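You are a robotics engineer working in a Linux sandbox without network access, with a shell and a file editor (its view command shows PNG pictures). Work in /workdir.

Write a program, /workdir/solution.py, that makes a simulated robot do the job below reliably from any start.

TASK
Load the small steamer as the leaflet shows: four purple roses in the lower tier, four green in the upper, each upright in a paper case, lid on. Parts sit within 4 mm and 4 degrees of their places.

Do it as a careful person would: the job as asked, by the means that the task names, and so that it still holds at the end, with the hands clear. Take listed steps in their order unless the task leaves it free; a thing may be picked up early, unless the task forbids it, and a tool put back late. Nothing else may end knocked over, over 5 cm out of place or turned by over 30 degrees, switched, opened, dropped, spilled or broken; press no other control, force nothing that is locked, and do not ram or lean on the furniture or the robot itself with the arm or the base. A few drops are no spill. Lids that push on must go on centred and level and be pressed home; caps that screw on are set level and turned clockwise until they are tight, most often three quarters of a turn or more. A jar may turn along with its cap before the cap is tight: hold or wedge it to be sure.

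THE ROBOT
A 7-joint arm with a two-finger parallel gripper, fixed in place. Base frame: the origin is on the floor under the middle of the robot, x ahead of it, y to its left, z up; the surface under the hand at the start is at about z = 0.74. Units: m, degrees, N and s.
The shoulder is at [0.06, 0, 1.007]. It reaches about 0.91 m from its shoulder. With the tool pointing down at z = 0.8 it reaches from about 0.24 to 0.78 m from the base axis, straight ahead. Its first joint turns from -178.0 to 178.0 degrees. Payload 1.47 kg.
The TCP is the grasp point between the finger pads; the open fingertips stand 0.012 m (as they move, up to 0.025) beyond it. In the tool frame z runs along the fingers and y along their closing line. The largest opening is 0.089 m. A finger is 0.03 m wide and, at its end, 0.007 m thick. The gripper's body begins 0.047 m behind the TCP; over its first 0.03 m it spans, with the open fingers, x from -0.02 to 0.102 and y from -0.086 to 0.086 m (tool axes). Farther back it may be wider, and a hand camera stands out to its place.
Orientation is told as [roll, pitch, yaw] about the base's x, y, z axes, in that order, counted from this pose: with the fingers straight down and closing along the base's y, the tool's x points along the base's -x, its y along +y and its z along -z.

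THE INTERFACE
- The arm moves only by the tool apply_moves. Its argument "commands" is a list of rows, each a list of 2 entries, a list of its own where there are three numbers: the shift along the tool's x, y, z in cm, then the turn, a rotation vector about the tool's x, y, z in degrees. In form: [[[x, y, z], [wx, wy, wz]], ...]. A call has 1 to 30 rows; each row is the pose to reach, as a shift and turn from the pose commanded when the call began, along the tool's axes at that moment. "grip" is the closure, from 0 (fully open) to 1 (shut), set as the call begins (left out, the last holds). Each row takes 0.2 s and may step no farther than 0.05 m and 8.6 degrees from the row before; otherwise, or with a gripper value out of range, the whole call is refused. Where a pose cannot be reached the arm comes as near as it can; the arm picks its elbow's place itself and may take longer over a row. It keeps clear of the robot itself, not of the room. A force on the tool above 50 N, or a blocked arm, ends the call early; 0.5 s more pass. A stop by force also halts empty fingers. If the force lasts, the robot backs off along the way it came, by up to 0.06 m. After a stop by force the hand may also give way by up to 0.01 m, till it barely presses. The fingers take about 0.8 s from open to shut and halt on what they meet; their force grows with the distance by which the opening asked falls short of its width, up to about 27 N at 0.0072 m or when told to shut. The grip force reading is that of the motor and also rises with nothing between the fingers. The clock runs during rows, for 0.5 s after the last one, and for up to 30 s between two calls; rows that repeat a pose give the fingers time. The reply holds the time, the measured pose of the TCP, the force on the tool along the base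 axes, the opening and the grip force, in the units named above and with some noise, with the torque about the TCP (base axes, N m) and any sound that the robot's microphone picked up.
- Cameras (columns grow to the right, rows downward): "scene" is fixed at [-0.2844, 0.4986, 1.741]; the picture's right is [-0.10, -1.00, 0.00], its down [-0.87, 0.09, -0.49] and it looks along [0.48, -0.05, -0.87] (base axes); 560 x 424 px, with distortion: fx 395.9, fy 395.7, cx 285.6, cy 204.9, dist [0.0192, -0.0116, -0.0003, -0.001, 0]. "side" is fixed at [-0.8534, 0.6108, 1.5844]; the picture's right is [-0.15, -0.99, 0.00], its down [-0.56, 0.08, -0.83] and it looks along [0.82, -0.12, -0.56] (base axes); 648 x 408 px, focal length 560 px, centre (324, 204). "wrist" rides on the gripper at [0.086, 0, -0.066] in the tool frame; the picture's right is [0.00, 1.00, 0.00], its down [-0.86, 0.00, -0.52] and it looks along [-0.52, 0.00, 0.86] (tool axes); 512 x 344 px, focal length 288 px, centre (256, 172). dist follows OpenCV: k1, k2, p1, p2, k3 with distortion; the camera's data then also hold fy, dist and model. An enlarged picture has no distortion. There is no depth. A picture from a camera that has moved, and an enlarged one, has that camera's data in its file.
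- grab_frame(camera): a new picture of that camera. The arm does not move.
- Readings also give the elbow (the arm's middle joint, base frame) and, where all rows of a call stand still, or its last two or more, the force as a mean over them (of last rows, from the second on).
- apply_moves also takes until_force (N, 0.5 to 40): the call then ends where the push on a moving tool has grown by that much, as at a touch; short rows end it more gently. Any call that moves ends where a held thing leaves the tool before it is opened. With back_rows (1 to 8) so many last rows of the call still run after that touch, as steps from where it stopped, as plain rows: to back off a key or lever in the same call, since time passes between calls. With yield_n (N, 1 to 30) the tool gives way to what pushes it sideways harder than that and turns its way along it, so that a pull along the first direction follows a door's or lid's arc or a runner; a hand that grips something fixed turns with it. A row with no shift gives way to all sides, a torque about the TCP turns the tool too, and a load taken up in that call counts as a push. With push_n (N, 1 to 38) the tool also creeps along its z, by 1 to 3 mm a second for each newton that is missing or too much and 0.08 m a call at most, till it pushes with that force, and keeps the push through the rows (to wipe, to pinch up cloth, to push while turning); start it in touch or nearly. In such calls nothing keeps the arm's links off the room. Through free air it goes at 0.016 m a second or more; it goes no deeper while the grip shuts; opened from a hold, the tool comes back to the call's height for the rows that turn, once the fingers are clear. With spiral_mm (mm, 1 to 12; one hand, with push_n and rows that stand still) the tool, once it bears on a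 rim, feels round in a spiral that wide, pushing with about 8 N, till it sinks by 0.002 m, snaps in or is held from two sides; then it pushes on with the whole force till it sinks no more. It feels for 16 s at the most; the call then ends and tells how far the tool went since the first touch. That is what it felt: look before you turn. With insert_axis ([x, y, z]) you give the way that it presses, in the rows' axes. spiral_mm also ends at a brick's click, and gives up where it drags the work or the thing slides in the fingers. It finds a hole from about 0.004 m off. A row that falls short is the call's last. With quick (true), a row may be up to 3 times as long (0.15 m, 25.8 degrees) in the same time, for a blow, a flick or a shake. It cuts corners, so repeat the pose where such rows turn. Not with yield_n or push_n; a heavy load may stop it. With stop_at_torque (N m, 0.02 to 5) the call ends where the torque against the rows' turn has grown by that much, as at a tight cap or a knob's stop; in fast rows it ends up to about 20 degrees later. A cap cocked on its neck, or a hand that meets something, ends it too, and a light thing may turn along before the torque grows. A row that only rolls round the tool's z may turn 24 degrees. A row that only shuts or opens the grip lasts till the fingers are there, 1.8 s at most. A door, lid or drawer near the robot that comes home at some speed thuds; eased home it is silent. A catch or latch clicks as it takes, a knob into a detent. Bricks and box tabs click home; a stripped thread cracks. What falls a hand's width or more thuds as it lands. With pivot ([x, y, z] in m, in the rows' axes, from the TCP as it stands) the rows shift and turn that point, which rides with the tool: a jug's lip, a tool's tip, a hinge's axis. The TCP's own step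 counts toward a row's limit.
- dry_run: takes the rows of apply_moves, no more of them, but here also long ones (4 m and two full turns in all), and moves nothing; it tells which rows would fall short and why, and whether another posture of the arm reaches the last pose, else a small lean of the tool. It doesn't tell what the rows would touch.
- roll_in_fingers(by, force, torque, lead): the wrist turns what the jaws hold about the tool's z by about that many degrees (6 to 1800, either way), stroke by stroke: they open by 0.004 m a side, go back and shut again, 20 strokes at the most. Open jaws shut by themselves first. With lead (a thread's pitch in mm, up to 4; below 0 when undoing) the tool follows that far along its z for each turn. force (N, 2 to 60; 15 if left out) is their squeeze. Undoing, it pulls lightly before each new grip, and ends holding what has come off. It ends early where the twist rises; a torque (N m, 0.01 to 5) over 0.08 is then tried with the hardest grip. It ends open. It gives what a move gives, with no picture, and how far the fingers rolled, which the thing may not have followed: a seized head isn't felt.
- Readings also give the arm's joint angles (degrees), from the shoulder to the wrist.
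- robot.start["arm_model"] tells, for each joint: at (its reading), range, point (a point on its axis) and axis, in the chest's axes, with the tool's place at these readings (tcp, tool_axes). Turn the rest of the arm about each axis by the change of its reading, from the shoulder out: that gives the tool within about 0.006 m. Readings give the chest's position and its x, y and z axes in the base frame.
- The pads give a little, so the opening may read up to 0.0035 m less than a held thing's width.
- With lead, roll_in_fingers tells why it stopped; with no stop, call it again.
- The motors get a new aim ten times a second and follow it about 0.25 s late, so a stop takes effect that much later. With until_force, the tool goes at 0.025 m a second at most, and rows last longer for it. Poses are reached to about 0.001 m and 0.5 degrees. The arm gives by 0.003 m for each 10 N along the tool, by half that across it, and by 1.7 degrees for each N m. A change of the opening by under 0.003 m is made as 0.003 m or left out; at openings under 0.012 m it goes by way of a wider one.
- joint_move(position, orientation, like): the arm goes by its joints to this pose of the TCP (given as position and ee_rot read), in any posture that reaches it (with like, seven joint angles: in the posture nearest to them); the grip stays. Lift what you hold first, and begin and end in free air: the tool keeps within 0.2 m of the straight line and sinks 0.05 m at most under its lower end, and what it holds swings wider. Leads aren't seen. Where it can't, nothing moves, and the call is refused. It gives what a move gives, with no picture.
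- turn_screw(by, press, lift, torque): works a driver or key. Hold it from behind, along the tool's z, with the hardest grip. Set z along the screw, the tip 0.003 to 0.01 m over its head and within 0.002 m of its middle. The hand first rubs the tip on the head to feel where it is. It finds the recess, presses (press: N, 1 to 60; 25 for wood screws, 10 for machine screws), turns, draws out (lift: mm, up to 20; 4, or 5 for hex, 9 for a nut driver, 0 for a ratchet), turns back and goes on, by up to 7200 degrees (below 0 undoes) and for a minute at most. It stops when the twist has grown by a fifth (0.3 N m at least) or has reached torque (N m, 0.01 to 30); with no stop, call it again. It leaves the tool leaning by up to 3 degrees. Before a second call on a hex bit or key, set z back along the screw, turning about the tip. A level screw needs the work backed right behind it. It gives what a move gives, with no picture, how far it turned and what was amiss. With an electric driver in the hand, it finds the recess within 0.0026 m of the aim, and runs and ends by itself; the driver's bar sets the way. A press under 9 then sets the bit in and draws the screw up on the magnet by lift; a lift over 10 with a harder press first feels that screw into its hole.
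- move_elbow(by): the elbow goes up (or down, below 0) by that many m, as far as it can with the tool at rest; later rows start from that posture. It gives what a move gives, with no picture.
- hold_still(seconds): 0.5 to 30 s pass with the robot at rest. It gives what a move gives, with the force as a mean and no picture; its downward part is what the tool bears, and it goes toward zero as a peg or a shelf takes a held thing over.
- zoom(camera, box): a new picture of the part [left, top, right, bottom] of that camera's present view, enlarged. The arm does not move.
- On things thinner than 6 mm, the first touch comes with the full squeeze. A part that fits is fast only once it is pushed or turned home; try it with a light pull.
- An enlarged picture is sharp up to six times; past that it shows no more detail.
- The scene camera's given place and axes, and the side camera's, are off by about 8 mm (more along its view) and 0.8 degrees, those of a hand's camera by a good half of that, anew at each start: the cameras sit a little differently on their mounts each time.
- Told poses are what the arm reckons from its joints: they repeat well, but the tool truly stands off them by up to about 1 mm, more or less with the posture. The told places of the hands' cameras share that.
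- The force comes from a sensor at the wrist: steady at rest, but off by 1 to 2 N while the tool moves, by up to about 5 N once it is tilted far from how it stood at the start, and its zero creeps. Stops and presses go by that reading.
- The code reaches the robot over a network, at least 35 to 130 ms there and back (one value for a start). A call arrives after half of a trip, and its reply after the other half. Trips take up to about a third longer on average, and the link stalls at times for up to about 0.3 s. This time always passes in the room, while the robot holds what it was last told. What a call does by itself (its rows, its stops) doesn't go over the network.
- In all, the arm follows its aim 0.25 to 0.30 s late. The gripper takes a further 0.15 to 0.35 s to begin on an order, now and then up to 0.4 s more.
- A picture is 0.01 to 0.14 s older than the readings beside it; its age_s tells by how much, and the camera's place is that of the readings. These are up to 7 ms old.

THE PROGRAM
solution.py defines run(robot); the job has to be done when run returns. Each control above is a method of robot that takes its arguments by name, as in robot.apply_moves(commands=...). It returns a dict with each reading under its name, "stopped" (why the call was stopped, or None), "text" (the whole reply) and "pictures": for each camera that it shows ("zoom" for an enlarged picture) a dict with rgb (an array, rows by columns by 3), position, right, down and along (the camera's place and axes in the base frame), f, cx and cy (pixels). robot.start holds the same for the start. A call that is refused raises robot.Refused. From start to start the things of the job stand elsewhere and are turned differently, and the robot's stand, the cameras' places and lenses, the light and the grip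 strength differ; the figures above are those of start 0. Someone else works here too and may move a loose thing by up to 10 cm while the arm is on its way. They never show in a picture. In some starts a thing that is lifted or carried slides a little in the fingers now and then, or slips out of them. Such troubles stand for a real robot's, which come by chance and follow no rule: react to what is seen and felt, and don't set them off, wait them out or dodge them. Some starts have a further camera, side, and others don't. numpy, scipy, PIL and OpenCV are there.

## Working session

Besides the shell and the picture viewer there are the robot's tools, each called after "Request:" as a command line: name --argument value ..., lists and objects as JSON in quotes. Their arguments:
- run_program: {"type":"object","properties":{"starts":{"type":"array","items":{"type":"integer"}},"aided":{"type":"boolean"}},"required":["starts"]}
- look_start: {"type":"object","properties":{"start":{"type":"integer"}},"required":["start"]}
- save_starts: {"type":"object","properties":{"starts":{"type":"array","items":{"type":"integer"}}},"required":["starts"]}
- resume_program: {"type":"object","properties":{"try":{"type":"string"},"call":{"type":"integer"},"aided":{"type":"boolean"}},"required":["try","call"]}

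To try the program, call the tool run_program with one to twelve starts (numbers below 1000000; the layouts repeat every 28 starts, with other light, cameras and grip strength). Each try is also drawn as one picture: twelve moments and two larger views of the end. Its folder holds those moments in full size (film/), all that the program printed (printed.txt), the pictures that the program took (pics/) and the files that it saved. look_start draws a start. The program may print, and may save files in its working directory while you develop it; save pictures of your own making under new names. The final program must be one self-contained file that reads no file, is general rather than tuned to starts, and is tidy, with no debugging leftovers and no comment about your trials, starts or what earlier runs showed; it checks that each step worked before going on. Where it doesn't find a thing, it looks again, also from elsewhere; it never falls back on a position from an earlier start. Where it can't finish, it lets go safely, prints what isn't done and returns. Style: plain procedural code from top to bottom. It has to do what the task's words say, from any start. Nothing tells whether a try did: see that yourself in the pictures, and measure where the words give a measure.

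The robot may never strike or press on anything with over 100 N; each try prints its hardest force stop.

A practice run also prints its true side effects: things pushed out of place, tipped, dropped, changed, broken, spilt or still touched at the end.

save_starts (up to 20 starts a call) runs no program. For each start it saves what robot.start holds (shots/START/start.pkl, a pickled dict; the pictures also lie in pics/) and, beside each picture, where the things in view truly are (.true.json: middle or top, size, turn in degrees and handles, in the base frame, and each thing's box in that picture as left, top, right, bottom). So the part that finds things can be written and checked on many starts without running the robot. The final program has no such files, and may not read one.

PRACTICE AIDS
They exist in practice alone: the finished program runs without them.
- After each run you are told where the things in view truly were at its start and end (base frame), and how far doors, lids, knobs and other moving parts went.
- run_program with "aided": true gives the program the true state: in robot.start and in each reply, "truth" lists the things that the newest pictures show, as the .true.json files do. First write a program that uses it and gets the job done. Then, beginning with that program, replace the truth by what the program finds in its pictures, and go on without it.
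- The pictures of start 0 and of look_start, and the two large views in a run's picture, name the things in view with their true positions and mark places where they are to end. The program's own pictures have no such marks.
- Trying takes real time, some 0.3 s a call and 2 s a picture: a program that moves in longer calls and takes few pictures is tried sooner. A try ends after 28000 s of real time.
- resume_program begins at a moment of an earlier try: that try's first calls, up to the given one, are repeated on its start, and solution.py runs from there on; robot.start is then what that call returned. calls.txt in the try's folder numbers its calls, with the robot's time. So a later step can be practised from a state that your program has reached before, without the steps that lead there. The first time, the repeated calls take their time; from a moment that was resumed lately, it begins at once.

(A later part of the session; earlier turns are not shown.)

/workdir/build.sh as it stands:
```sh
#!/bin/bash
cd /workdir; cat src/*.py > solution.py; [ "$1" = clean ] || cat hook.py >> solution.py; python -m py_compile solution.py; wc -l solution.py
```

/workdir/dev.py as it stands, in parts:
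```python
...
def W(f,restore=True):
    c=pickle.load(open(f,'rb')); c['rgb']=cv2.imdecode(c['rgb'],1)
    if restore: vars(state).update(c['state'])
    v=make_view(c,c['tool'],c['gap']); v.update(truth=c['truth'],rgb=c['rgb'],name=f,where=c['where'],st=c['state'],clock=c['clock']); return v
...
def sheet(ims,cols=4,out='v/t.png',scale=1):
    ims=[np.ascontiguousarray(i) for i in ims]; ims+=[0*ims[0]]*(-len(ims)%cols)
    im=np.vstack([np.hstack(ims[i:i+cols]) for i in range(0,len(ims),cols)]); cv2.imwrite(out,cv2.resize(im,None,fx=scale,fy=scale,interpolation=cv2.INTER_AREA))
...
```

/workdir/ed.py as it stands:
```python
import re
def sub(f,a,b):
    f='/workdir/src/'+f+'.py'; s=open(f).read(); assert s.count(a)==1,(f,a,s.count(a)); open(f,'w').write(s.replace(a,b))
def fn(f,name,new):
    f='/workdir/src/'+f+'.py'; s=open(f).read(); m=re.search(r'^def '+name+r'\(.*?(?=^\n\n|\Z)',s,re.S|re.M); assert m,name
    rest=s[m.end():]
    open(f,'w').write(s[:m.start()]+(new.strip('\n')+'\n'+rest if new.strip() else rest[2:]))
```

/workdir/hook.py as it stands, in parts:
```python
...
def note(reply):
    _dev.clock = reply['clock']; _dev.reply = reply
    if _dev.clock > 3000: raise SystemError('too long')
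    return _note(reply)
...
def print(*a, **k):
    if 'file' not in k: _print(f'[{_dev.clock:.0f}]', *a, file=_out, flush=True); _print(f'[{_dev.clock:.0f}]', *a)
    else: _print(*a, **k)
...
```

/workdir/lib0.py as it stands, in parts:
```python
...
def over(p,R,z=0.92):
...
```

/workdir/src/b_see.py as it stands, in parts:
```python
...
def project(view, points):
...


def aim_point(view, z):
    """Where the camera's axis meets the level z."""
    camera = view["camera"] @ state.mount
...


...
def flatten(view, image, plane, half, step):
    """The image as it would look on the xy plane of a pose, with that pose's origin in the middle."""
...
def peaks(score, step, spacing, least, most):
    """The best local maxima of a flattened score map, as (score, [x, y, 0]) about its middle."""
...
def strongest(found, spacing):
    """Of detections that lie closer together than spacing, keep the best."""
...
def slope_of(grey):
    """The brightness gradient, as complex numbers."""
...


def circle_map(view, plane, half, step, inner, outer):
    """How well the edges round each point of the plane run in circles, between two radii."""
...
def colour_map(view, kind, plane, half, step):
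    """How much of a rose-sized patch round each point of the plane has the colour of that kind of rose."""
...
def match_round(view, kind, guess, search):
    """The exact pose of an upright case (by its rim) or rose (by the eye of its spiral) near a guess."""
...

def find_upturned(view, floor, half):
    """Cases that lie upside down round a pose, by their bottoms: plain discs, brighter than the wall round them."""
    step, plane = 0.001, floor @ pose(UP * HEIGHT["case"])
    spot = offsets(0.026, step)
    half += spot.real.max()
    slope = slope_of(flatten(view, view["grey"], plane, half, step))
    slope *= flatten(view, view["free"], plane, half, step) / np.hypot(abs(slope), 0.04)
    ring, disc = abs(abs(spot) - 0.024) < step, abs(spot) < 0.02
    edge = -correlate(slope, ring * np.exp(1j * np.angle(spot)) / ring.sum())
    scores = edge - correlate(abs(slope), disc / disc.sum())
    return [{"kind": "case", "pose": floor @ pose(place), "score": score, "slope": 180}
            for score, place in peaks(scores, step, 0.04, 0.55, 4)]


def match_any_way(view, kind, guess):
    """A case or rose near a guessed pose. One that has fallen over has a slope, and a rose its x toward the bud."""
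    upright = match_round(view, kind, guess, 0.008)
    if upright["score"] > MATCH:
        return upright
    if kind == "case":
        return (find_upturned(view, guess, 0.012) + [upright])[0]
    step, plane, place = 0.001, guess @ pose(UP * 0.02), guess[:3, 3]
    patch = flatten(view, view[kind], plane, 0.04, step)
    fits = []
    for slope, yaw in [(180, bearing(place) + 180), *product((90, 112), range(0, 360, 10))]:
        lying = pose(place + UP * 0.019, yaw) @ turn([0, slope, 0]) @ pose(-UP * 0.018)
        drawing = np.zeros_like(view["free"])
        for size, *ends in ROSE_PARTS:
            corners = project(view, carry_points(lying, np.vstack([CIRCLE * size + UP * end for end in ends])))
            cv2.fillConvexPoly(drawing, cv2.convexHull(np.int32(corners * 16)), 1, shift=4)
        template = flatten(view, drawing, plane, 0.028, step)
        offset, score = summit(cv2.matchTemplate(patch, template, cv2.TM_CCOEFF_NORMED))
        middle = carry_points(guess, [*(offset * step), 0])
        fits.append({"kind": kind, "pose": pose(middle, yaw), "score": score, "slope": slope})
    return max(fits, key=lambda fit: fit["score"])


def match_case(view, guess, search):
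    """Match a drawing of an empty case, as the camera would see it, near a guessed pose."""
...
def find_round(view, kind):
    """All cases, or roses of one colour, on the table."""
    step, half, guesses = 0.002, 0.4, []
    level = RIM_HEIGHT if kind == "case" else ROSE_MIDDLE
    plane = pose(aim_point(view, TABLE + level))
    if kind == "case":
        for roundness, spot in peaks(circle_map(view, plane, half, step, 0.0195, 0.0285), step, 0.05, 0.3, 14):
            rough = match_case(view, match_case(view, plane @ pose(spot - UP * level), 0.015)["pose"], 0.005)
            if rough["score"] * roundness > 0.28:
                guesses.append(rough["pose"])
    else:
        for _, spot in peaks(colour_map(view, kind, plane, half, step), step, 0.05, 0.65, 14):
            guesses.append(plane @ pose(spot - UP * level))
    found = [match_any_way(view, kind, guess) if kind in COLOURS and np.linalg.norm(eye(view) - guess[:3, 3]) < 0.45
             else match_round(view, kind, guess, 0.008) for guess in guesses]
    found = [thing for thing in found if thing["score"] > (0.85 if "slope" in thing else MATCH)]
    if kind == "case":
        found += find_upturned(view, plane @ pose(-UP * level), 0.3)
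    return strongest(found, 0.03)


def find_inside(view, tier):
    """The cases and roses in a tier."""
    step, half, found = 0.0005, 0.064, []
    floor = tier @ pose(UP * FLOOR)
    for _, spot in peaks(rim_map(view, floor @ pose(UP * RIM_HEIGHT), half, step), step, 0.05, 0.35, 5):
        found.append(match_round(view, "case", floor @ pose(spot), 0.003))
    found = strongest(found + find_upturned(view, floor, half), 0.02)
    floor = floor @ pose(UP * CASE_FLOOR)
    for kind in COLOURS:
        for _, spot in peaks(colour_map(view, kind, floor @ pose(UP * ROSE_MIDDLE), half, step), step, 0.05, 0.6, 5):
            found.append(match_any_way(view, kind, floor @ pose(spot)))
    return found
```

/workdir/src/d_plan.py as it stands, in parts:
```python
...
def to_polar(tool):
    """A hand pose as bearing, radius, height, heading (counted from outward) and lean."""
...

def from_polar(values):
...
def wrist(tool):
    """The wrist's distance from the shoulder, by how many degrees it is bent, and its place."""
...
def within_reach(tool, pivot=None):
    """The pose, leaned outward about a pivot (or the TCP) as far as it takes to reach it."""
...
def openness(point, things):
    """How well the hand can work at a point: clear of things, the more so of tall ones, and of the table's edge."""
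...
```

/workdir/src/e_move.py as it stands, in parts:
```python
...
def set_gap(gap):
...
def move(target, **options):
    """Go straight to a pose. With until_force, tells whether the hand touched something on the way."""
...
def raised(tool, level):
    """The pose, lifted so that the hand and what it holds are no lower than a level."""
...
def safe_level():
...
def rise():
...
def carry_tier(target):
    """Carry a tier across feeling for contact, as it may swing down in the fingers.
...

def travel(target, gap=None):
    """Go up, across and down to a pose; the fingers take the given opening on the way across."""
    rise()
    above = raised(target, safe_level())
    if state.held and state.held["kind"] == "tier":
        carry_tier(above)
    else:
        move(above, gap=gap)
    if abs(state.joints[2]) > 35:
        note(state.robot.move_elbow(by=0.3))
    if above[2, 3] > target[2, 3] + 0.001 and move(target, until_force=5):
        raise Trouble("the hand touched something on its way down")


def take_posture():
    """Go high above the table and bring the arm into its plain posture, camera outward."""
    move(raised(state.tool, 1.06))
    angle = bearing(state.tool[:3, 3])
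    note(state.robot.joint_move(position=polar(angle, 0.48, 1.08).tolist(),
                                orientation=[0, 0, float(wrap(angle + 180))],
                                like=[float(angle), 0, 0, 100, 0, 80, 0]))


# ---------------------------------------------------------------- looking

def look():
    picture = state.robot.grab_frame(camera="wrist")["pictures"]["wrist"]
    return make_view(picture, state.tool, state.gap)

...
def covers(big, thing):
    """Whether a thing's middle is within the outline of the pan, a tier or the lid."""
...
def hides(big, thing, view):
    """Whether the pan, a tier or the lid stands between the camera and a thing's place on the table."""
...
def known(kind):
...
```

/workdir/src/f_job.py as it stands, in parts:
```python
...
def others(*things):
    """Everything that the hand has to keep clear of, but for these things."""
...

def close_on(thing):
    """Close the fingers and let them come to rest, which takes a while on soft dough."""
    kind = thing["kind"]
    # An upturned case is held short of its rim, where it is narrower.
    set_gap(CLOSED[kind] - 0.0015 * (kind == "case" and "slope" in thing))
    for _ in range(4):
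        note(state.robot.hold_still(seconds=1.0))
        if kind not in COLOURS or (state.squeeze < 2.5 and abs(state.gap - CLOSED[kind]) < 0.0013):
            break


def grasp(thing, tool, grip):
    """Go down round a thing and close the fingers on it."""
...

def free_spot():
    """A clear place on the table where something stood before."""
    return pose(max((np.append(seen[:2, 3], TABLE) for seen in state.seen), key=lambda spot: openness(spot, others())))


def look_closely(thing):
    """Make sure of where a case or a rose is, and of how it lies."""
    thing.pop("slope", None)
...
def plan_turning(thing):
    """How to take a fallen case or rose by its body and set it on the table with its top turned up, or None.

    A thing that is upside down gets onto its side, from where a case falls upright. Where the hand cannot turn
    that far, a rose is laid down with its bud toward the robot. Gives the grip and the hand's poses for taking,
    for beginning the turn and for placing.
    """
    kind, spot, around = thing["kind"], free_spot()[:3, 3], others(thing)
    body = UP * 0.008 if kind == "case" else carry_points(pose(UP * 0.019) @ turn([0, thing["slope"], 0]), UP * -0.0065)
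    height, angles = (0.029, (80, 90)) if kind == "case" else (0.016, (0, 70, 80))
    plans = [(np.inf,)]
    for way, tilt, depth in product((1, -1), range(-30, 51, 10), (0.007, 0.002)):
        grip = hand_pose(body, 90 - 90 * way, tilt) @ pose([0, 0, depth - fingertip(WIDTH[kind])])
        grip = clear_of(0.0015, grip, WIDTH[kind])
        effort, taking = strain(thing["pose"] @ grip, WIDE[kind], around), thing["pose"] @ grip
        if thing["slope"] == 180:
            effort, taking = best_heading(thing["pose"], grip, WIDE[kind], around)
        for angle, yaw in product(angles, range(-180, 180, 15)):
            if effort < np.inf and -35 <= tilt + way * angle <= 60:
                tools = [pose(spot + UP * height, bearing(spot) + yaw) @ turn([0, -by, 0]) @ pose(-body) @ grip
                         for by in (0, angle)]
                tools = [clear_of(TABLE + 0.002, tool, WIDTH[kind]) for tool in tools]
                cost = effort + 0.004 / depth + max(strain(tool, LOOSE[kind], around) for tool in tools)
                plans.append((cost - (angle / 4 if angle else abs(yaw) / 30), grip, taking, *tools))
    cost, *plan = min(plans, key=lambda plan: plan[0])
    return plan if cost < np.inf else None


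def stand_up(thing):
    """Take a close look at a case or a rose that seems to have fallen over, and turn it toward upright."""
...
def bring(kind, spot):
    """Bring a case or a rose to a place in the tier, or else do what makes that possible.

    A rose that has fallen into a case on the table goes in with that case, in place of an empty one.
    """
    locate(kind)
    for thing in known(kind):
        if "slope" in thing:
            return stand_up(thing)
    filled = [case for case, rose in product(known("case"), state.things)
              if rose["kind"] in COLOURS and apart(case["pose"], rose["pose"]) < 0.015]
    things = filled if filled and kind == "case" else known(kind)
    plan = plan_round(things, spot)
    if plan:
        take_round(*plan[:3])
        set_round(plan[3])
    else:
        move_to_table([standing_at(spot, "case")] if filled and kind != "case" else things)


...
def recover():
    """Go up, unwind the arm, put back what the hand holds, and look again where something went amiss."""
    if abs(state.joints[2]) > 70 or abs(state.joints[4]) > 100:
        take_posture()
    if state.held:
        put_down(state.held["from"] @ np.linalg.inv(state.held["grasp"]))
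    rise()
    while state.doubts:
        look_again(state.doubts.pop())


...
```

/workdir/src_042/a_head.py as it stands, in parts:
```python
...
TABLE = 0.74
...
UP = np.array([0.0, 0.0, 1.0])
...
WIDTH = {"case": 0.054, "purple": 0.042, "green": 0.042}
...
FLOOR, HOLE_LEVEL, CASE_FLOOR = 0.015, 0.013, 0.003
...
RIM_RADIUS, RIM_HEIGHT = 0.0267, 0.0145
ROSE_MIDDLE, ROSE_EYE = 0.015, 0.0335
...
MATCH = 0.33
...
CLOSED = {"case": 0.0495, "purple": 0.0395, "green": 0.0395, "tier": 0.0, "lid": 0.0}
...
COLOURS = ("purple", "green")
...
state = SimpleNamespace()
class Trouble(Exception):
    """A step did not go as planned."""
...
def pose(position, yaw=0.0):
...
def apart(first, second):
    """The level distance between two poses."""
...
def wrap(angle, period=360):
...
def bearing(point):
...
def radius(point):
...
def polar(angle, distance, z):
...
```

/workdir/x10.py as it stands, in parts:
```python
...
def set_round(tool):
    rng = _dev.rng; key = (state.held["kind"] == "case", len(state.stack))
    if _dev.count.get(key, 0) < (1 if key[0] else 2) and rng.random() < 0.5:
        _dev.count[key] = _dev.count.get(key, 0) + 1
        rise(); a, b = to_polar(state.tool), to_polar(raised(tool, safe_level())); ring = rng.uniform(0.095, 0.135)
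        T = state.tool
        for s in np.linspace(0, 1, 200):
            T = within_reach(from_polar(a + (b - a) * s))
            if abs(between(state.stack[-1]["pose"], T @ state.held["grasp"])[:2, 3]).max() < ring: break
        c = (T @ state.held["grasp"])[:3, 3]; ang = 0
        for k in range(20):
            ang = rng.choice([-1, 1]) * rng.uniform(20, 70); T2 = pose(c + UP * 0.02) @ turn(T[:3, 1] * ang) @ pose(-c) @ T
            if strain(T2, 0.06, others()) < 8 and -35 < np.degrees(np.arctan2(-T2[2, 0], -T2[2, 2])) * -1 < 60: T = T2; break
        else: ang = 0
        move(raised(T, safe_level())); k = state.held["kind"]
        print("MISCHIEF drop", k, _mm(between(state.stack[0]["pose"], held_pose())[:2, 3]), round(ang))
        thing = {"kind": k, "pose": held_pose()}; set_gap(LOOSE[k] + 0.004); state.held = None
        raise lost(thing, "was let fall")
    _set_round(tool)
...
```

View /workdir/v/t.png

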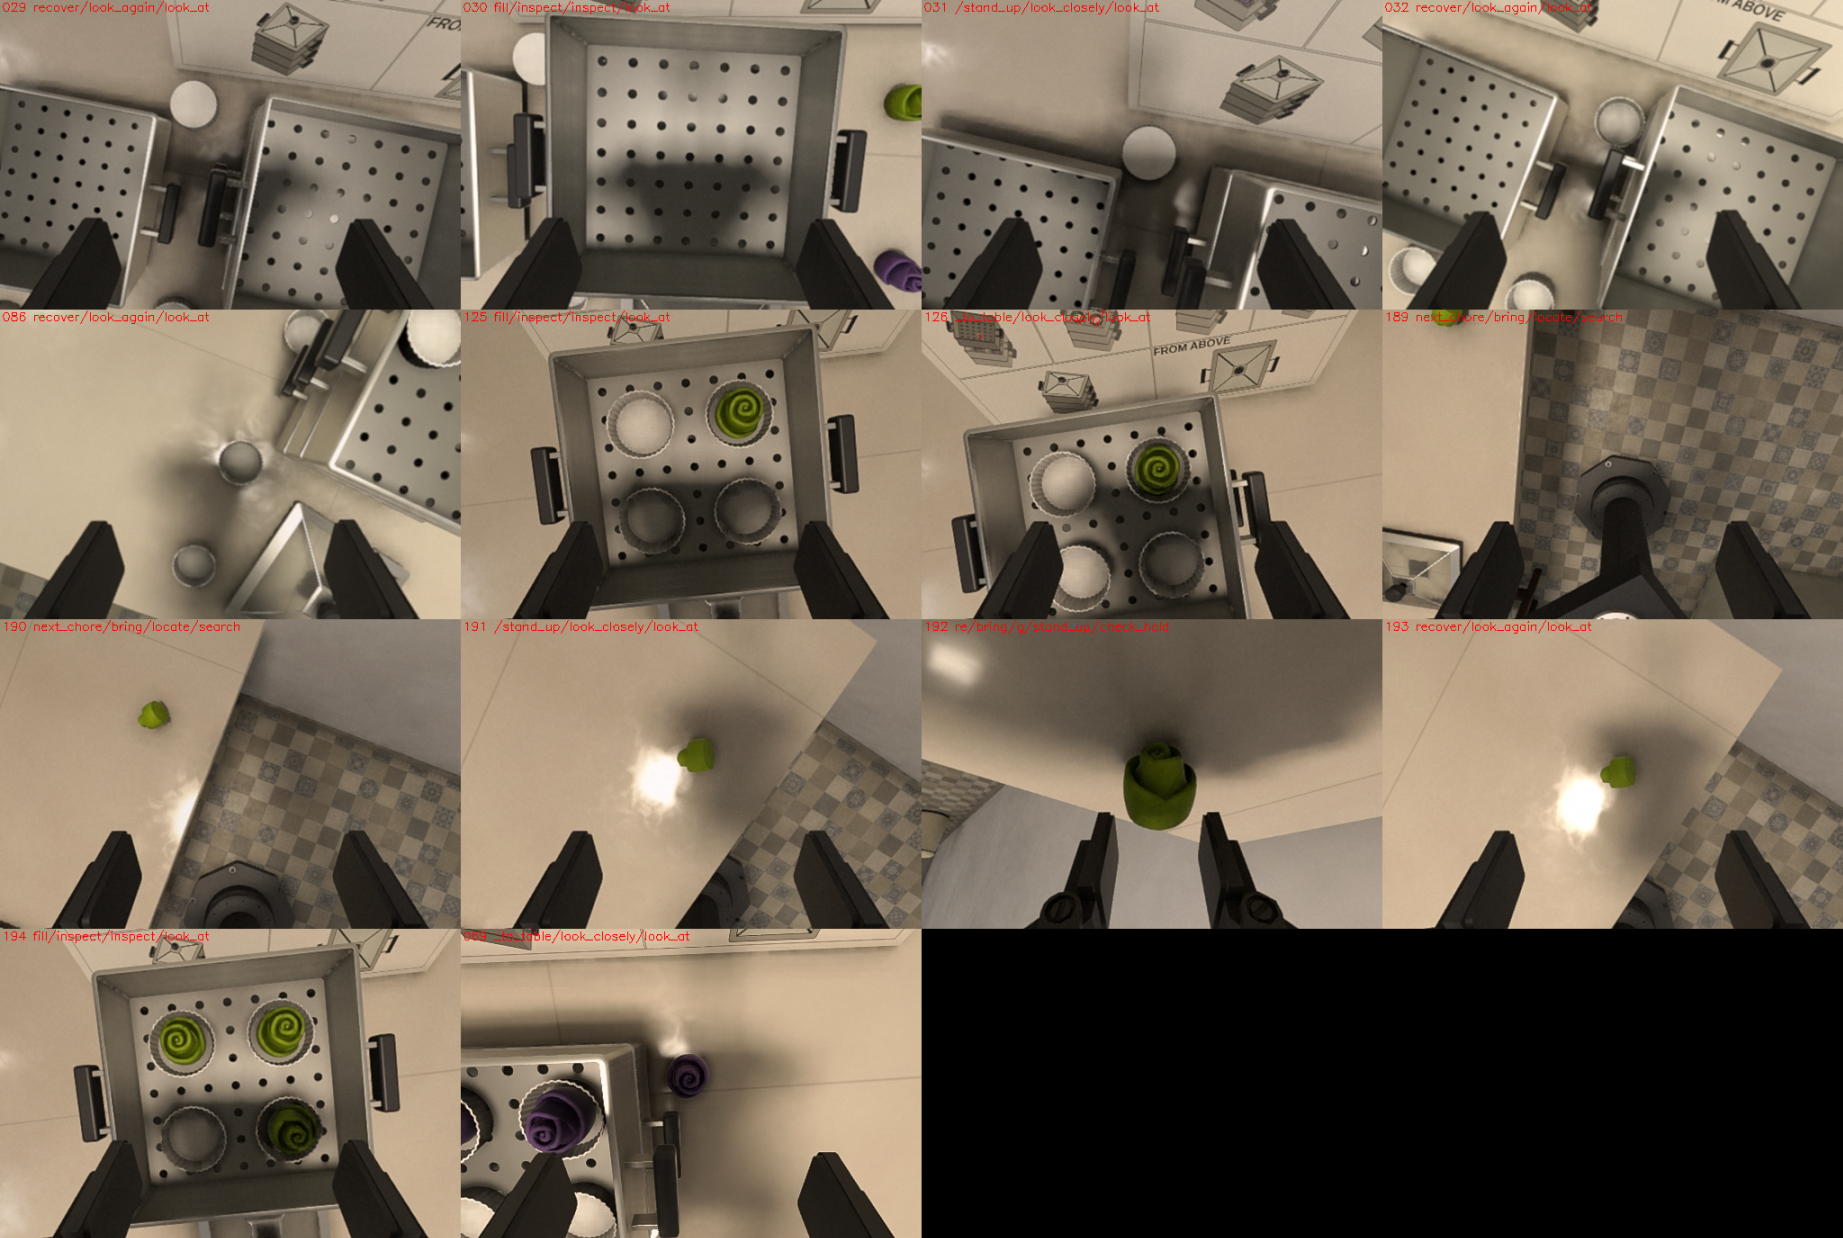

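```bash
cd /workdir && python - <<'EOF'
from dev import *
def sh(L): return [(t['kind'],t.get('slope'),round(float(t['score']),2),(t['pose'][:3,3]*1000).round().tolist()) for t in L]
v=W('runs/047_start4/view031.pkl'); t=min(known('case'),key=lambda t:apart(t['pose'],pose([.476,.675,0]))); print(sh([t]))
for h in (0.012,0.03,0.1): print(sh(find_upturned(v,t['pose'],h)))
import dev
old=dev.peaks; dev.peaks=lambda s,st,sp,l,m: old(s,st,sp,0.2,m)
print(sh(find_upturned(v,t['pose'],0.012)),sh([match_round(v,'case',t['pose'],0.008)])); dev.peaks=old
for n in (32,86):
    v=W(f'runs/047_start3/view{n:03d}.pkl'); print(n,sh(find_round(v,'case')),sh([match_round(v,'case',pose([.797,.184,TABLE]),0.008)]), sh([match_case(v,pose([.797,.184,TABLE]),0.008)]),sh(known('case')))
best=[]
for f in sorted(glob.glob('runs/047_start3/view*.pkl'))[90:140]:
    v=W(f); m=match_round(v,'case',pose([.797,.184,TABLE]),0.005)
    if m['score']>0.25: best.append((f[-7:-4],round(float(m['score']),2),round(float(match_case(v,m['pose'],0.005)['score']),2),round(float(circle_map(v,m['pose']@pose(UP*RIM_HEIGHT),0.008,0.002,0.0195,0.0285).max()),2)))
print(best)
v=W('runs/047_start5/view125.pkl'); print(sh(find_inside(v,state.stack[-1]['pose'])))
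EOF
grep -A3 'VIEW 125' runs/047_start5/log.txt | cut -c1-250
```

```text
[('case', None, 0.84, [477.0, 675.0, 740.0])]
[]
[]
[]
[('case', 180, 0.53, [477.0, 675.0, 740.0])] [('case', None, 0.08, [479.0, 679.0, 740.0])]
32 [] [('case', None, 0.69, [798.0, 185.0, 740.0])] [('case', None, 0.35, [798.0, 185.0, 740.0])] [('case', None, 0.71, [452.0, 394.0, 740.0]), ('case', None, 0.7, [618.0, 648.0, 740.0]), ('case', None, 0.57, [487.0, 490.0, 740.0]), ('case', None, 0.5, [579.0, 365.0, 740.0]), ('case', None, 0.63, [480.0, 212.0, 740.0]), ('case', None, 0.54, [571.0, 235.0, 740.0]), ('case', None, 0.4, [443.0, 308.0, 740.0])]
86 [('case', None, 0.85, [484.0, 208.0, 740.0])] [('case', None, 0.5, [798.0, 186.0, 740.0])] [('case', None, 0.24, [800.0, 189.0, 740.0])] [('case', None, 0.63, [480.0, 212.0, 740.0])]
[('095', 0.26, 0.12, 0.32), ('098', 0.56, 0.23, 0.42), ('107', 0.29, 0.15, 0.32), ('108', 0.59, 0.3, 0.59), ('118', 0.44, -0.05, 0.08), ('119', 0.5, 0.27, 0.46), ('123', 0.51, 0.22, 0.55), ('134', 0.54, 0.22, 0.43)]
[('case', None, 0.82, [551.0, 441.0, 866.0]), ('case', None, 0.73, [606.0, 384.0, 866.0]), ('case', None, 0.69, [495.0, 386.0, 866.0]), ('case', None, 0.68, [550.0, 329.0, 866.0]), ('green', None, 0.72, [608.0, 385.0, 869.0])]
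[1172] VIEW 125 fill/inspect/inspect/look_at
inside c0.72 [-0.9 -0.8] g0.72 [1.3 0.4] g0.72 [1.3 0.4] | c0.81 [-0.8 -1.3] | c0.68 [-0.2 -0.1] | c0.69 [ 0.1 -0.3] 6
[1172] move_to_table green None [-40. -41. 129.]
[1175] fill/do_next_chore/g/move_to_table/look_closely/look_at/travel/move 6 p [35.  0.] [630. 988.] err [-0.6  0.5 -0. ] 0.5 gap 0.0889 0.1 F [0.4, -1.3, -0.4] q [ 33  12   2 112   0  26   0]  
```

```bash
cd /workdir && cat > ev6.py <<'EOF'
from dev import *
from multiprocessing import Pool
def one(f):
    v=W(f)
    if not any(k in v['where'] for k in ('search','look_again')) or v['truth'] is None or not hasattr(state,'white'): return []
    tr=[np.array(t['centre']) for t in v['truth'] if 'case' in t['name']]; out=[]
    plane=pose(aim_point(v,TABLE+RIM_HEIGHT))
    for r,spot in peaks(circle_map(v,plane,0.4,0.002,0.0195,0.0285),0.002,0.05,0.3,14):
        g=plane@pose(spot-UP*RIM_HEIGHT); m=match_round(v,'case',g,0.012)
        if radius(g[:3,3])>0.9 or any(hides(b,m,v) for b in state.stack+state.things if b['kind'] not in WIDTH): continue
        rough=match_case(v,match_case(v,g,0.015)['pose'],0.005); m2=match_round(v,'case',rough['pose'],0.008)
        true=any(np.hypot(*(t[:2]-m['pose'][:2,3]))<0.025 and t[2]<0.76 for t in tr)
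        out.append((true,rough['score']*r>0.28 and m2['score']>MATCH,m['score'],r,f,m['pose'][:2,3].round(3)))
    return out
if __name__=='__main__':
    fs=[f for d in sorted(glob.glob('runs/041*'))[::2]+glob.glob('runs/047*') for f in sorted(glob.glob(d+'/view*.pkl'))[:135]]
    R=sum(Pool(2).map(one,fs,20),[]); pickle.dump(R,open('ev6.pk','wb'))
    T=[r for r in R if r[0]]; F=[r for r in R if not r[0]]
    print(len(T),sum(r[1] for r in T),'missed rim scores',np.percentile([r[2] for r in T if not r[1]],[10,25,50,75,90]))
    print(len(F),sum(r[1] for r in F)); 
    for r in sorted(F,key=lambda r:-r[2])[:14]: print(r[1],round(r[2],2),round(r[3],2),r[4][5:],r[5])
EOF
export OMP_NUM_THREADS=1 OPENBLAS_NUM_THREADS=1; time timeout 500 python ev6.py
```

```text
543 417 missed rim scores [0.11 0.15 0.24 0.51 0.63]
1914 66
True 0.79 0.57 041_start66/view018.pkl [0.37 0.52]
True 0.77 0.69 047_start0/view009.pkl [-0.06  0.63]
True 0.76 0.64 047_start5/view023.pkl [-0.    0.54]
True 0.76 0.72 047_start5/view022.pkl [-0.    0.54]
True 0.75 0.71 041_start76/view012.pkl [0.33 0.56]
True 0.73 0.66 041_start84/view012.pkl [-0.06  0.63]
True 0.73 0.63 041_start76/view010.pkl [0.32 0.56]
True 0.73 0.65 041_start76/view024.pkl [0.32 0.56]
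True 0.72 0.69 047_start5/view114.pkl [0.46 0.51]
True 0.72 0.52 047_start5/view011.pkl [-0.    0.54]
True 0.7 0.69 047_start4/view013.pkl [0.06 0.56]
True 0.7 0.67 047_start3/view012.pkl [0.49 0.49]
True 0.69 0.62 047_start0/view008.pkl [-0.06  0.63]
True 0.69 0.69 047_start3/view013.pkl [0.49 0.49]
real	0m39.650s
user	1m12.588s
sys	0m1.172s
```

```bash
cd /workdir && python - <<'EOF'
from dev import *
R=pickle.load(open('ev6.pk','rb')); F=sorted([r for r in R if not r[0] and not r[1]],key=lambda r:-r[2])[:24]; ims=[]
for r in F:
    v=W(r[4]); p=project(v,np.array([*r[5],TABLE+RIM_HEIGHT])).round().astype(int); im=np.pad(v['rgb'][:,:,::-1],((60,60),(60,60),(0,0)))[max(0,p[1]):p[1]+120,max(0,p[0]):p[0]+120]
    im=cv2.resize(im,(200,200)); cv2.putText(im,'%.2f %.2f'%(r[2],r[3]),(2,14),0,0.5,(0,0,255)); ims.append(im)
sheet(ims,8)
EOF
```

```text
(no output)
```

View /workdir/v/t.png

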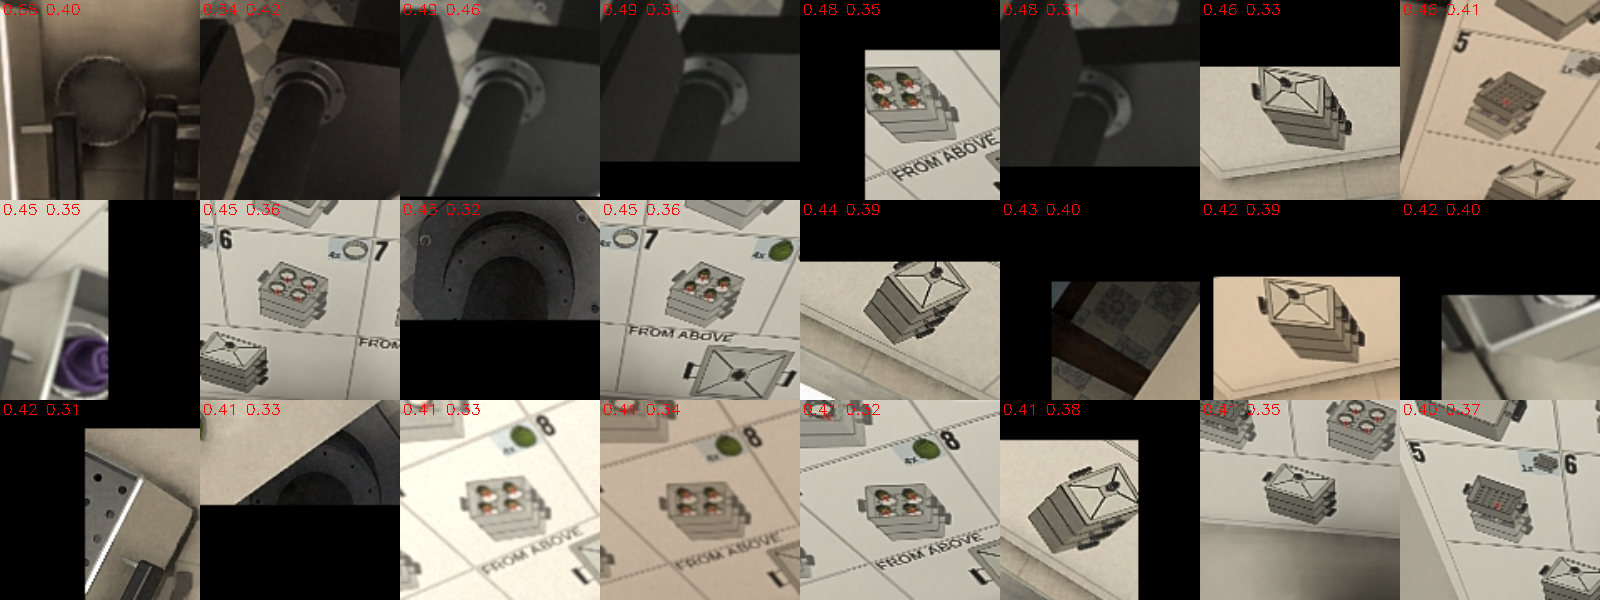

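```bash
cd /workdir && cat > edit4.py <<'EOF'
from ed import *
sub('b_see','''            rough = match_case(view, match_case(view, plane @ pose(spot - UP * level), 0.015)["pose"], 0.005)
            if rough["score"] * roundness > 0.28:
                guesses.append(rough["pose"])
''','''            guess = plane @ pose(spot - UP * level)
            whole = match_case(view, match_case(view, guess, 0.015)["pose"], 0.005)
            rim = match_round(view, kind, guess, 0.012)
            if whole["score"] * roundness > 0.28:
                guesses.append(whole["pose"])
            elif rim["score"] > 0.55:
                guesses.append(rim["pose"])
''')
sub('b_see','''        for _, spot in peaks(colour_map(view, kind, floor @ pose(UP * ROSE_MIDDLE), half, step), step, 0.05, 0.6, 5):
            found.append(match_any_way(view, kind, floor @ pose(spot)))
''','''        spots = peaks(colour_map(view, kind, floor @ pose(UP * ROSE_MIDDLE), half, step), step, 0.05, 0.6, 5)
        found += strongest([match_any_way(view, kind, floor @ pose(spot)) for _, spot in spots], 0.02)
''')
sub('b_see','''    slope = slope_of(flatten(view, view["grey"], plane, half, step))
    slope *= flatten(view, view["free"], plane, half, step) / np.hypot(abs(slope), 0.04)
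''','''    slope = slope_of(cv2.GaussianBlur(flatten(view, view["grey"], plane, half, step), (0, 0), BL))
    slope *= flatten(view, view["free"], plane, half, step) / np.hypot(abs(slope), 0.04)
''')
EOF
python edit4.py; cat > ev7.py <<'EOF'
import dev
from dev import *
from multiprocessing import Pool
old=dev.peaks; dev.peaks=lambda s,st,sp,l,m: old(s,st,sp,0.2 if l==0.55 else l,m)
TR={'047_start4':(.476,.675),'047_start2':(.558,.613),'046_start107':(.543,.176)}
def one(f):
    v=W(f); d=f.split('/')[1]
    if not any(k in v['where'] for k in ('search','look_again','look_closely','inspect')): return []
    out=[]
    for dev.BL in (0.01,0.6,0.9):
        ins='inspect' in v['where']
        L=find_upturned(v,state.stack[-1]['pose']@pose(UP*FLOOR),0.064) if ins else find_upturned(v,pose(aim_point(v,TABLE+0.0145)-UP*0.0145),0.3)
        for t in L:
            if radius(t['pose'][:3,3])<0.9: out.append((dev.BL,d in TR and np.hypot(*(t['pose'][:2,3]-TR[d]))<0.01,round(float(t['score']),2),f[5:],v['where'][-20:],t['pose'][:2,3].round(3)))
    return out
if __name__=='__main__':
    fs=[f for d in sorted(glob.glob('runs/041*'))[::2]+glob.glob('runs/04[67]*') for f in sorted(glob.glob(d+'/view*.pkl'))[:135]]
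    R=sum(Pool(2).map(one,fs,20),[])
    for b in (0.01,0.6,0.9):
        print(b,'true',[r[2] for r in R if r[0]==b and r[1] and 'clos' in r[4]][:5],sorted(r[2] for r in R if r[0]==b and r[1] and 'clos' not in r[4])[::2])
        for r in sorted([r for r in R if r[0]==b and not r[1]],key=lambda r:-r[2])[:4]: print('   ',r[2:])
EOF
export OMP_NUM_THREADS=1 OPENBLAS_NUM_THREADS=1; time timeout 500 python ev7.py
```

```text
0.01 true [0.52, 0.55, 0.54, 0.54, 0.53] [0.25, 0.54, 0.55, 0.56, 0.56, 0.56, 0.58, 0.6, 0.68, 0.72, 0.81, 0.83, 0.86, 0.87, 0.88, 0.88]
    (0.56, '047_start2/view061.pkl', '/bring/locate/search', array([0.53, 0.49]))
    (0.55, '047_start2/view099.pkl', '/bring/locate/search', array([0.53, 0.49]))
    (0.55, '047_start2/view129.pkl', '/bring/locate/search', array([0.53, 0.49]))
    (0.53, '047_start2/view085.pkl', '/bring/locate/search', array([0.52, 0.49]))
0.6 true [0.53, 0.55, 0.55, 0.55, 0.54] [0.25, 0.55, 0.56, 0.56, 0.57, 0.57, 0.59, 0.6, 0.69, 0.73, 0.82, 0.85, 0.86, 0.87, 0.88, 0.89]
    (0.58, '047_start2/view061.pkl', '/bring/locate/search', array([0.53, 0.49]))
    (0.57, '047_start2/view129.pkl', '/bring/locate/search', array([0.53, 0.49]))
    (0.56, '047_start2/view085.pkl', '/bring/locate/search', array([0.52, 0.49]))
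    (0.56, '047_start2/view099.pkl', '/bring/locate/search', array([0.53, 0.49]))
0.9 true [0.54, 0.55, 0.55, 0.55, 0.54] [0.35, 0.55, 0.56, 0.56, 0.57, 0.58, 0.6, 0.62, 0.69, 0.81, 0.83, 0.86, 0.87, 0.88, 0.89, 0.89]
    (0.59, '047_start2/view061.pkl', '/bring/locate/search', array([0.53, 0.49]))
    (0.59, '047_start2/view129.pkl', '/bring/locate/search', array([0.53, 0.49]))
    (0.58, '047_start2/view085.pkl', '/bring/locate/search', array([0.52, 0.49]))
    (0.58, '047_start2/view099.pkl', '/bring/locate/search', array([0.53, 0.49]))
real	0m20.903s
user	0m36.099s
sys	0m3.576s
```

```bash
cd /workdir && python - <<'EOF'
from ed import *
sub('b_see','''    slope = slope_of(cv2.GaussianBlur(flatten(view, view["grey"], plane, half, step), (0, 0), BL))
''','''    slope = slope_of(flatten(view, view["grey"], plane, half, step))
''')
sub('b_see','abs(abs(spot) - 0.024) < step','abs(abs(spot) - BL) < step')
EOF
sed -i 's/(0.01,0.6,0.9)/(0.023,0.0235,0.0245,0.025)/g; s/if radius(t\[.pose.\]\[:3,3\])<0.9:/if radius(t["pose"][:3,3])<0.9 and (ins or not any(hides(b,t,v) for b in state.stack)):/' ev7.py; export OMP_NUM_THREADS=1 OPENBLAS_NUM_THREADS=1; timeout 500 python ev7.py
```

```text
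0.023 true [0.34, 0.37, 0.34, 0.36, 0.32] [0.2, 0.36, 0.38, 0.39, 0.4, 0.4, 0.52, 0.55, 0.58, 0.69, 0.71, 0.74, 0.78, 0.8, 0.81, 0.82]
    (0.61, '041_start76/view011.pkl', 'search', array([0.37, 0.32]))
    (0.59, '041_start78/view023.pkl', 'search', array([0.46, 0.11]))
    (0.58, '047_start1/view008.pkl', 'search', array([0.51, 0.21]))
    (0.57, '041_start78/view010.pkl', 'search', array([0.46, 0.12]))
0.0235 true [0.49, 0.53, 0.51, 0.52, 0.5] [0.24, 0.51, 0.53, 0.53, 0.54, 0.54, 0.55, 0.6, 0.68, 0.73, 0.8, 0.81, 0.84, 0.86, 0.86, 0.87]
    (0.53, '041_start78/view023.pkl', 'search', array([0.46, 0.11]))
    (0.52, '041_start78/view010.pkl', 'search', array([0.46, 0.12]))
    (0.5, '047_start2/view097.pkl', '/bring/locate/search', array([0.24, 0.42]))
    (0.49, '041_start76/view011.pkl', 'search', array([0.37, 0.32]))
0.0245 true [0.46, 0.47, 0.49, 0.48, 0.46] [0.23, 0.5, 0.51, 0.51, 0.53, 0.54, 0.56, 0.6, 0.62, 0.67, 0.79, 0.81, 0.86, 0.87, 0.88, 0.88]
    (0.45, '047_start2/view087.pkl', '/bring/locate/search', array([0.33, 0.52]))
    (0.44, '047_start2/view081.pkl', '/bring/locate/search', array([0.54, 0.28]))
    (0.42, '047_start1/view000.pkl', 'ibrate/locate/search', array([0.56, 0.12]))
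    (0.42, '047_start1/view007.pkl', 'search', array([0.54, 0.15]))
0.025 true [0.31, 0.3, 0.35, 0.32, 0.33] [0.27, 0.4, 0.44, 0.45, 0.46, 0.48, 0.58, 0.6, 0.64, 0.74, 0.77, 0.84, 0.86, 0.87, 0.87]
    (0.45, '047_start2/view087.pkl', '/bring/locate/search', array([0.33, 0.52]))
    (0.44, '047_start2/view081.pkl', '/bring/locate/search', array([0.55, 0.28]))
    (0.43, '047_start1/view007.pkl', 'search', array([0.54, 0.15]))
    (0.42, '047_start1/view000.pkl', 'ibrate/locate/search', array([0.56, 0.11]))
```

```bash
cd /workdir && cat > edit5.py <<'EOF'
from ed import *
sub('b_see','abs(abs(spot) - BL) < step','abs(abs(spot) - 0.024) < step')
sub('b_see','def find_upturned(view, floor, half):','def find_upturned(view, floor, half, least=0.55):')
sub('b_see','peaks(scores, step, 0.04, 0.55, 4)','peaks(scores, step, 0.04, least, 4)')
sub('b_see','find_upturned(view, guess, 0.012)','find_upturned(view, guess, 0.012, MATCH)')
fn('e_move','travel','''
def travel(target, gap=None):
    """Go up, across and down to a pose; the fingers take the given opening on the way across."""
    rise()
    above = raised(target, safe_level())
    if state.held and state.held["kind"] == "tier":
        carry_tier(above)
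    else:
        # The hand leans less at half way where the wrist would otherwise turn over.
        way = np.linspace(to_polar(state.tool), to_polar(above), 11)
        if min(wrist(within_reach(from_polar(values)))[1] for values in way[1:-1]) < 6:
            move(raised(from_polar(way[5] * [1, 1, 1, 1, 0.5, 0.5, 0.5]), safe_level()), gap=gap)
        move(above, gap=gap)
    if abs(state.joints[2]) > 35:
        note(state.robot.move_elbow(by=0.3))
    if above[2, 3] > target[2, 3] + 0.001 and move(target, until_force=5):
        raise Trouble("the hand touched something on its way down")
''')
fn('e_move','take_posture','''
def take_posture():
    """Go high above the table and bring the arm into its plain posture, camera outward."""
    move(raised(state.tool, 1.06))
    angle = bearing(state.tool[:3, 3])
    for distance, height in ((0.48, 1.08), (0.48, 1.2), (0.36, 1.1), (0.55, 1.08)):
        try:
            return note(state.robot.joint_move(position=polar(angle, distance, height).tolist(),
                                               orientation=[0, 0, float(wrap(angle + 180))],
                                               like=[float(angle), 0, 0, 100, 0, 80, 0]))
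        except state.robot.Refused:
            continue
    raise Trouble("the arm finds no way into its plain posture")
''')
fn('f_job','close_on','''
def close_on(thing):
    """Close the fingers and let them come to rest, which takes a while on soft dough.

    A thing that has fallen over is held where it is a little narrower.
    """
    set_gap(CLOSED[thing["kind"]] - 0.0015 * ("slope" in thing))
    for _ in range(4):
        note(state.robot.hold_still(seconds=1.0))
        if thing["kind"] not in COLOURS or (state.squeeze < 2.5 and abs(state.gap - state.asked) < 0.0013):
            break
''')
fn('f_job','free_spot','''
def free_spot():
    """A clear place on the table where something stood before."""
    spots = [{"pose": pose([*seen[:2, 3], TABLE])} for seen in state.seen]
    bare = [spot["pose"] for spot in spots if not any(covers(big, spot) for big in state.stack + known("tier"))]
    return max(bare, key=lambda spot: openness(spot[:3, 3], others()))
''')
sub('f_job','for by in (0, angle)]','for by in (angle / 2, angle)]')
sub('f_job','''    for beginning the turn and for placing.''','''    for half the turn and for placing.''')
sub('f_job','''    for thing in known(kind):
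        if "slope" in thing:
            return stand_up(thing)
''','''    upright = [thing for thing in known(kind) if "slope" not in thing]
    if not upright:
        return stand_up(known(kind)[0])
''')
sub('f_job','things = filled if filled and kind == "case" else known(kind)','things = filled if filled and kind == "case" else upright')
EOF
python edit5.py; ./build.sh clean; awk 'length>120{print FILENAME": "FNR}' src/*.py; sed -n '/^def bring/,/^def shift_case/p' src/f_job.py
```

```text
1578 solution.py
def bring(kind, spot):
    """Bring a case or a rose to a place in the tier, or else do what makes that possible.

    A rose that has fallen into a case on the table goes in with that case, in place of an empty one.
    """
    locate(kind)
    upright = [thing for thing in known(kind) if "slope" not in thing]
    if not upright:
        return stand_up(known(kind)[0])
    filled = [case for case, rose in product(known("case"), state.things)
              if rose["kind"] in COLOURS and apart(case["pose"], rose["pose"]) < 0.015]
    things = filled if filled and kind == "case" else upright
    plan = plan_round(things, spot)
    if plan:
        take_round(*plan[:3])
        set_round(plan[3])
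    else:
        move_to_table([standing_at(spot, "case")] if filled and kind != "case" else things)


def shift_case(case, rose, by):
```

```bash
cd /workdir && cat >> x10.py <<'EOF'
_locate = locate
def locate(kind):
    try: return _locate(kind)
    except Trouble: raise SystemError("not found " + kind)
EOF
sed -i 's/ring = rng.uniform(0.095, 0.135)/ring = rng.uniform(0.1, 0.17)/' x10.py; sed -i 's/_dev.clock > 3000/_dev.clock > 2000/' hook.py; ./build.sh; cat x10.py >> solution.py; cp -r src src_048
```

```text
1642 solution.py
```

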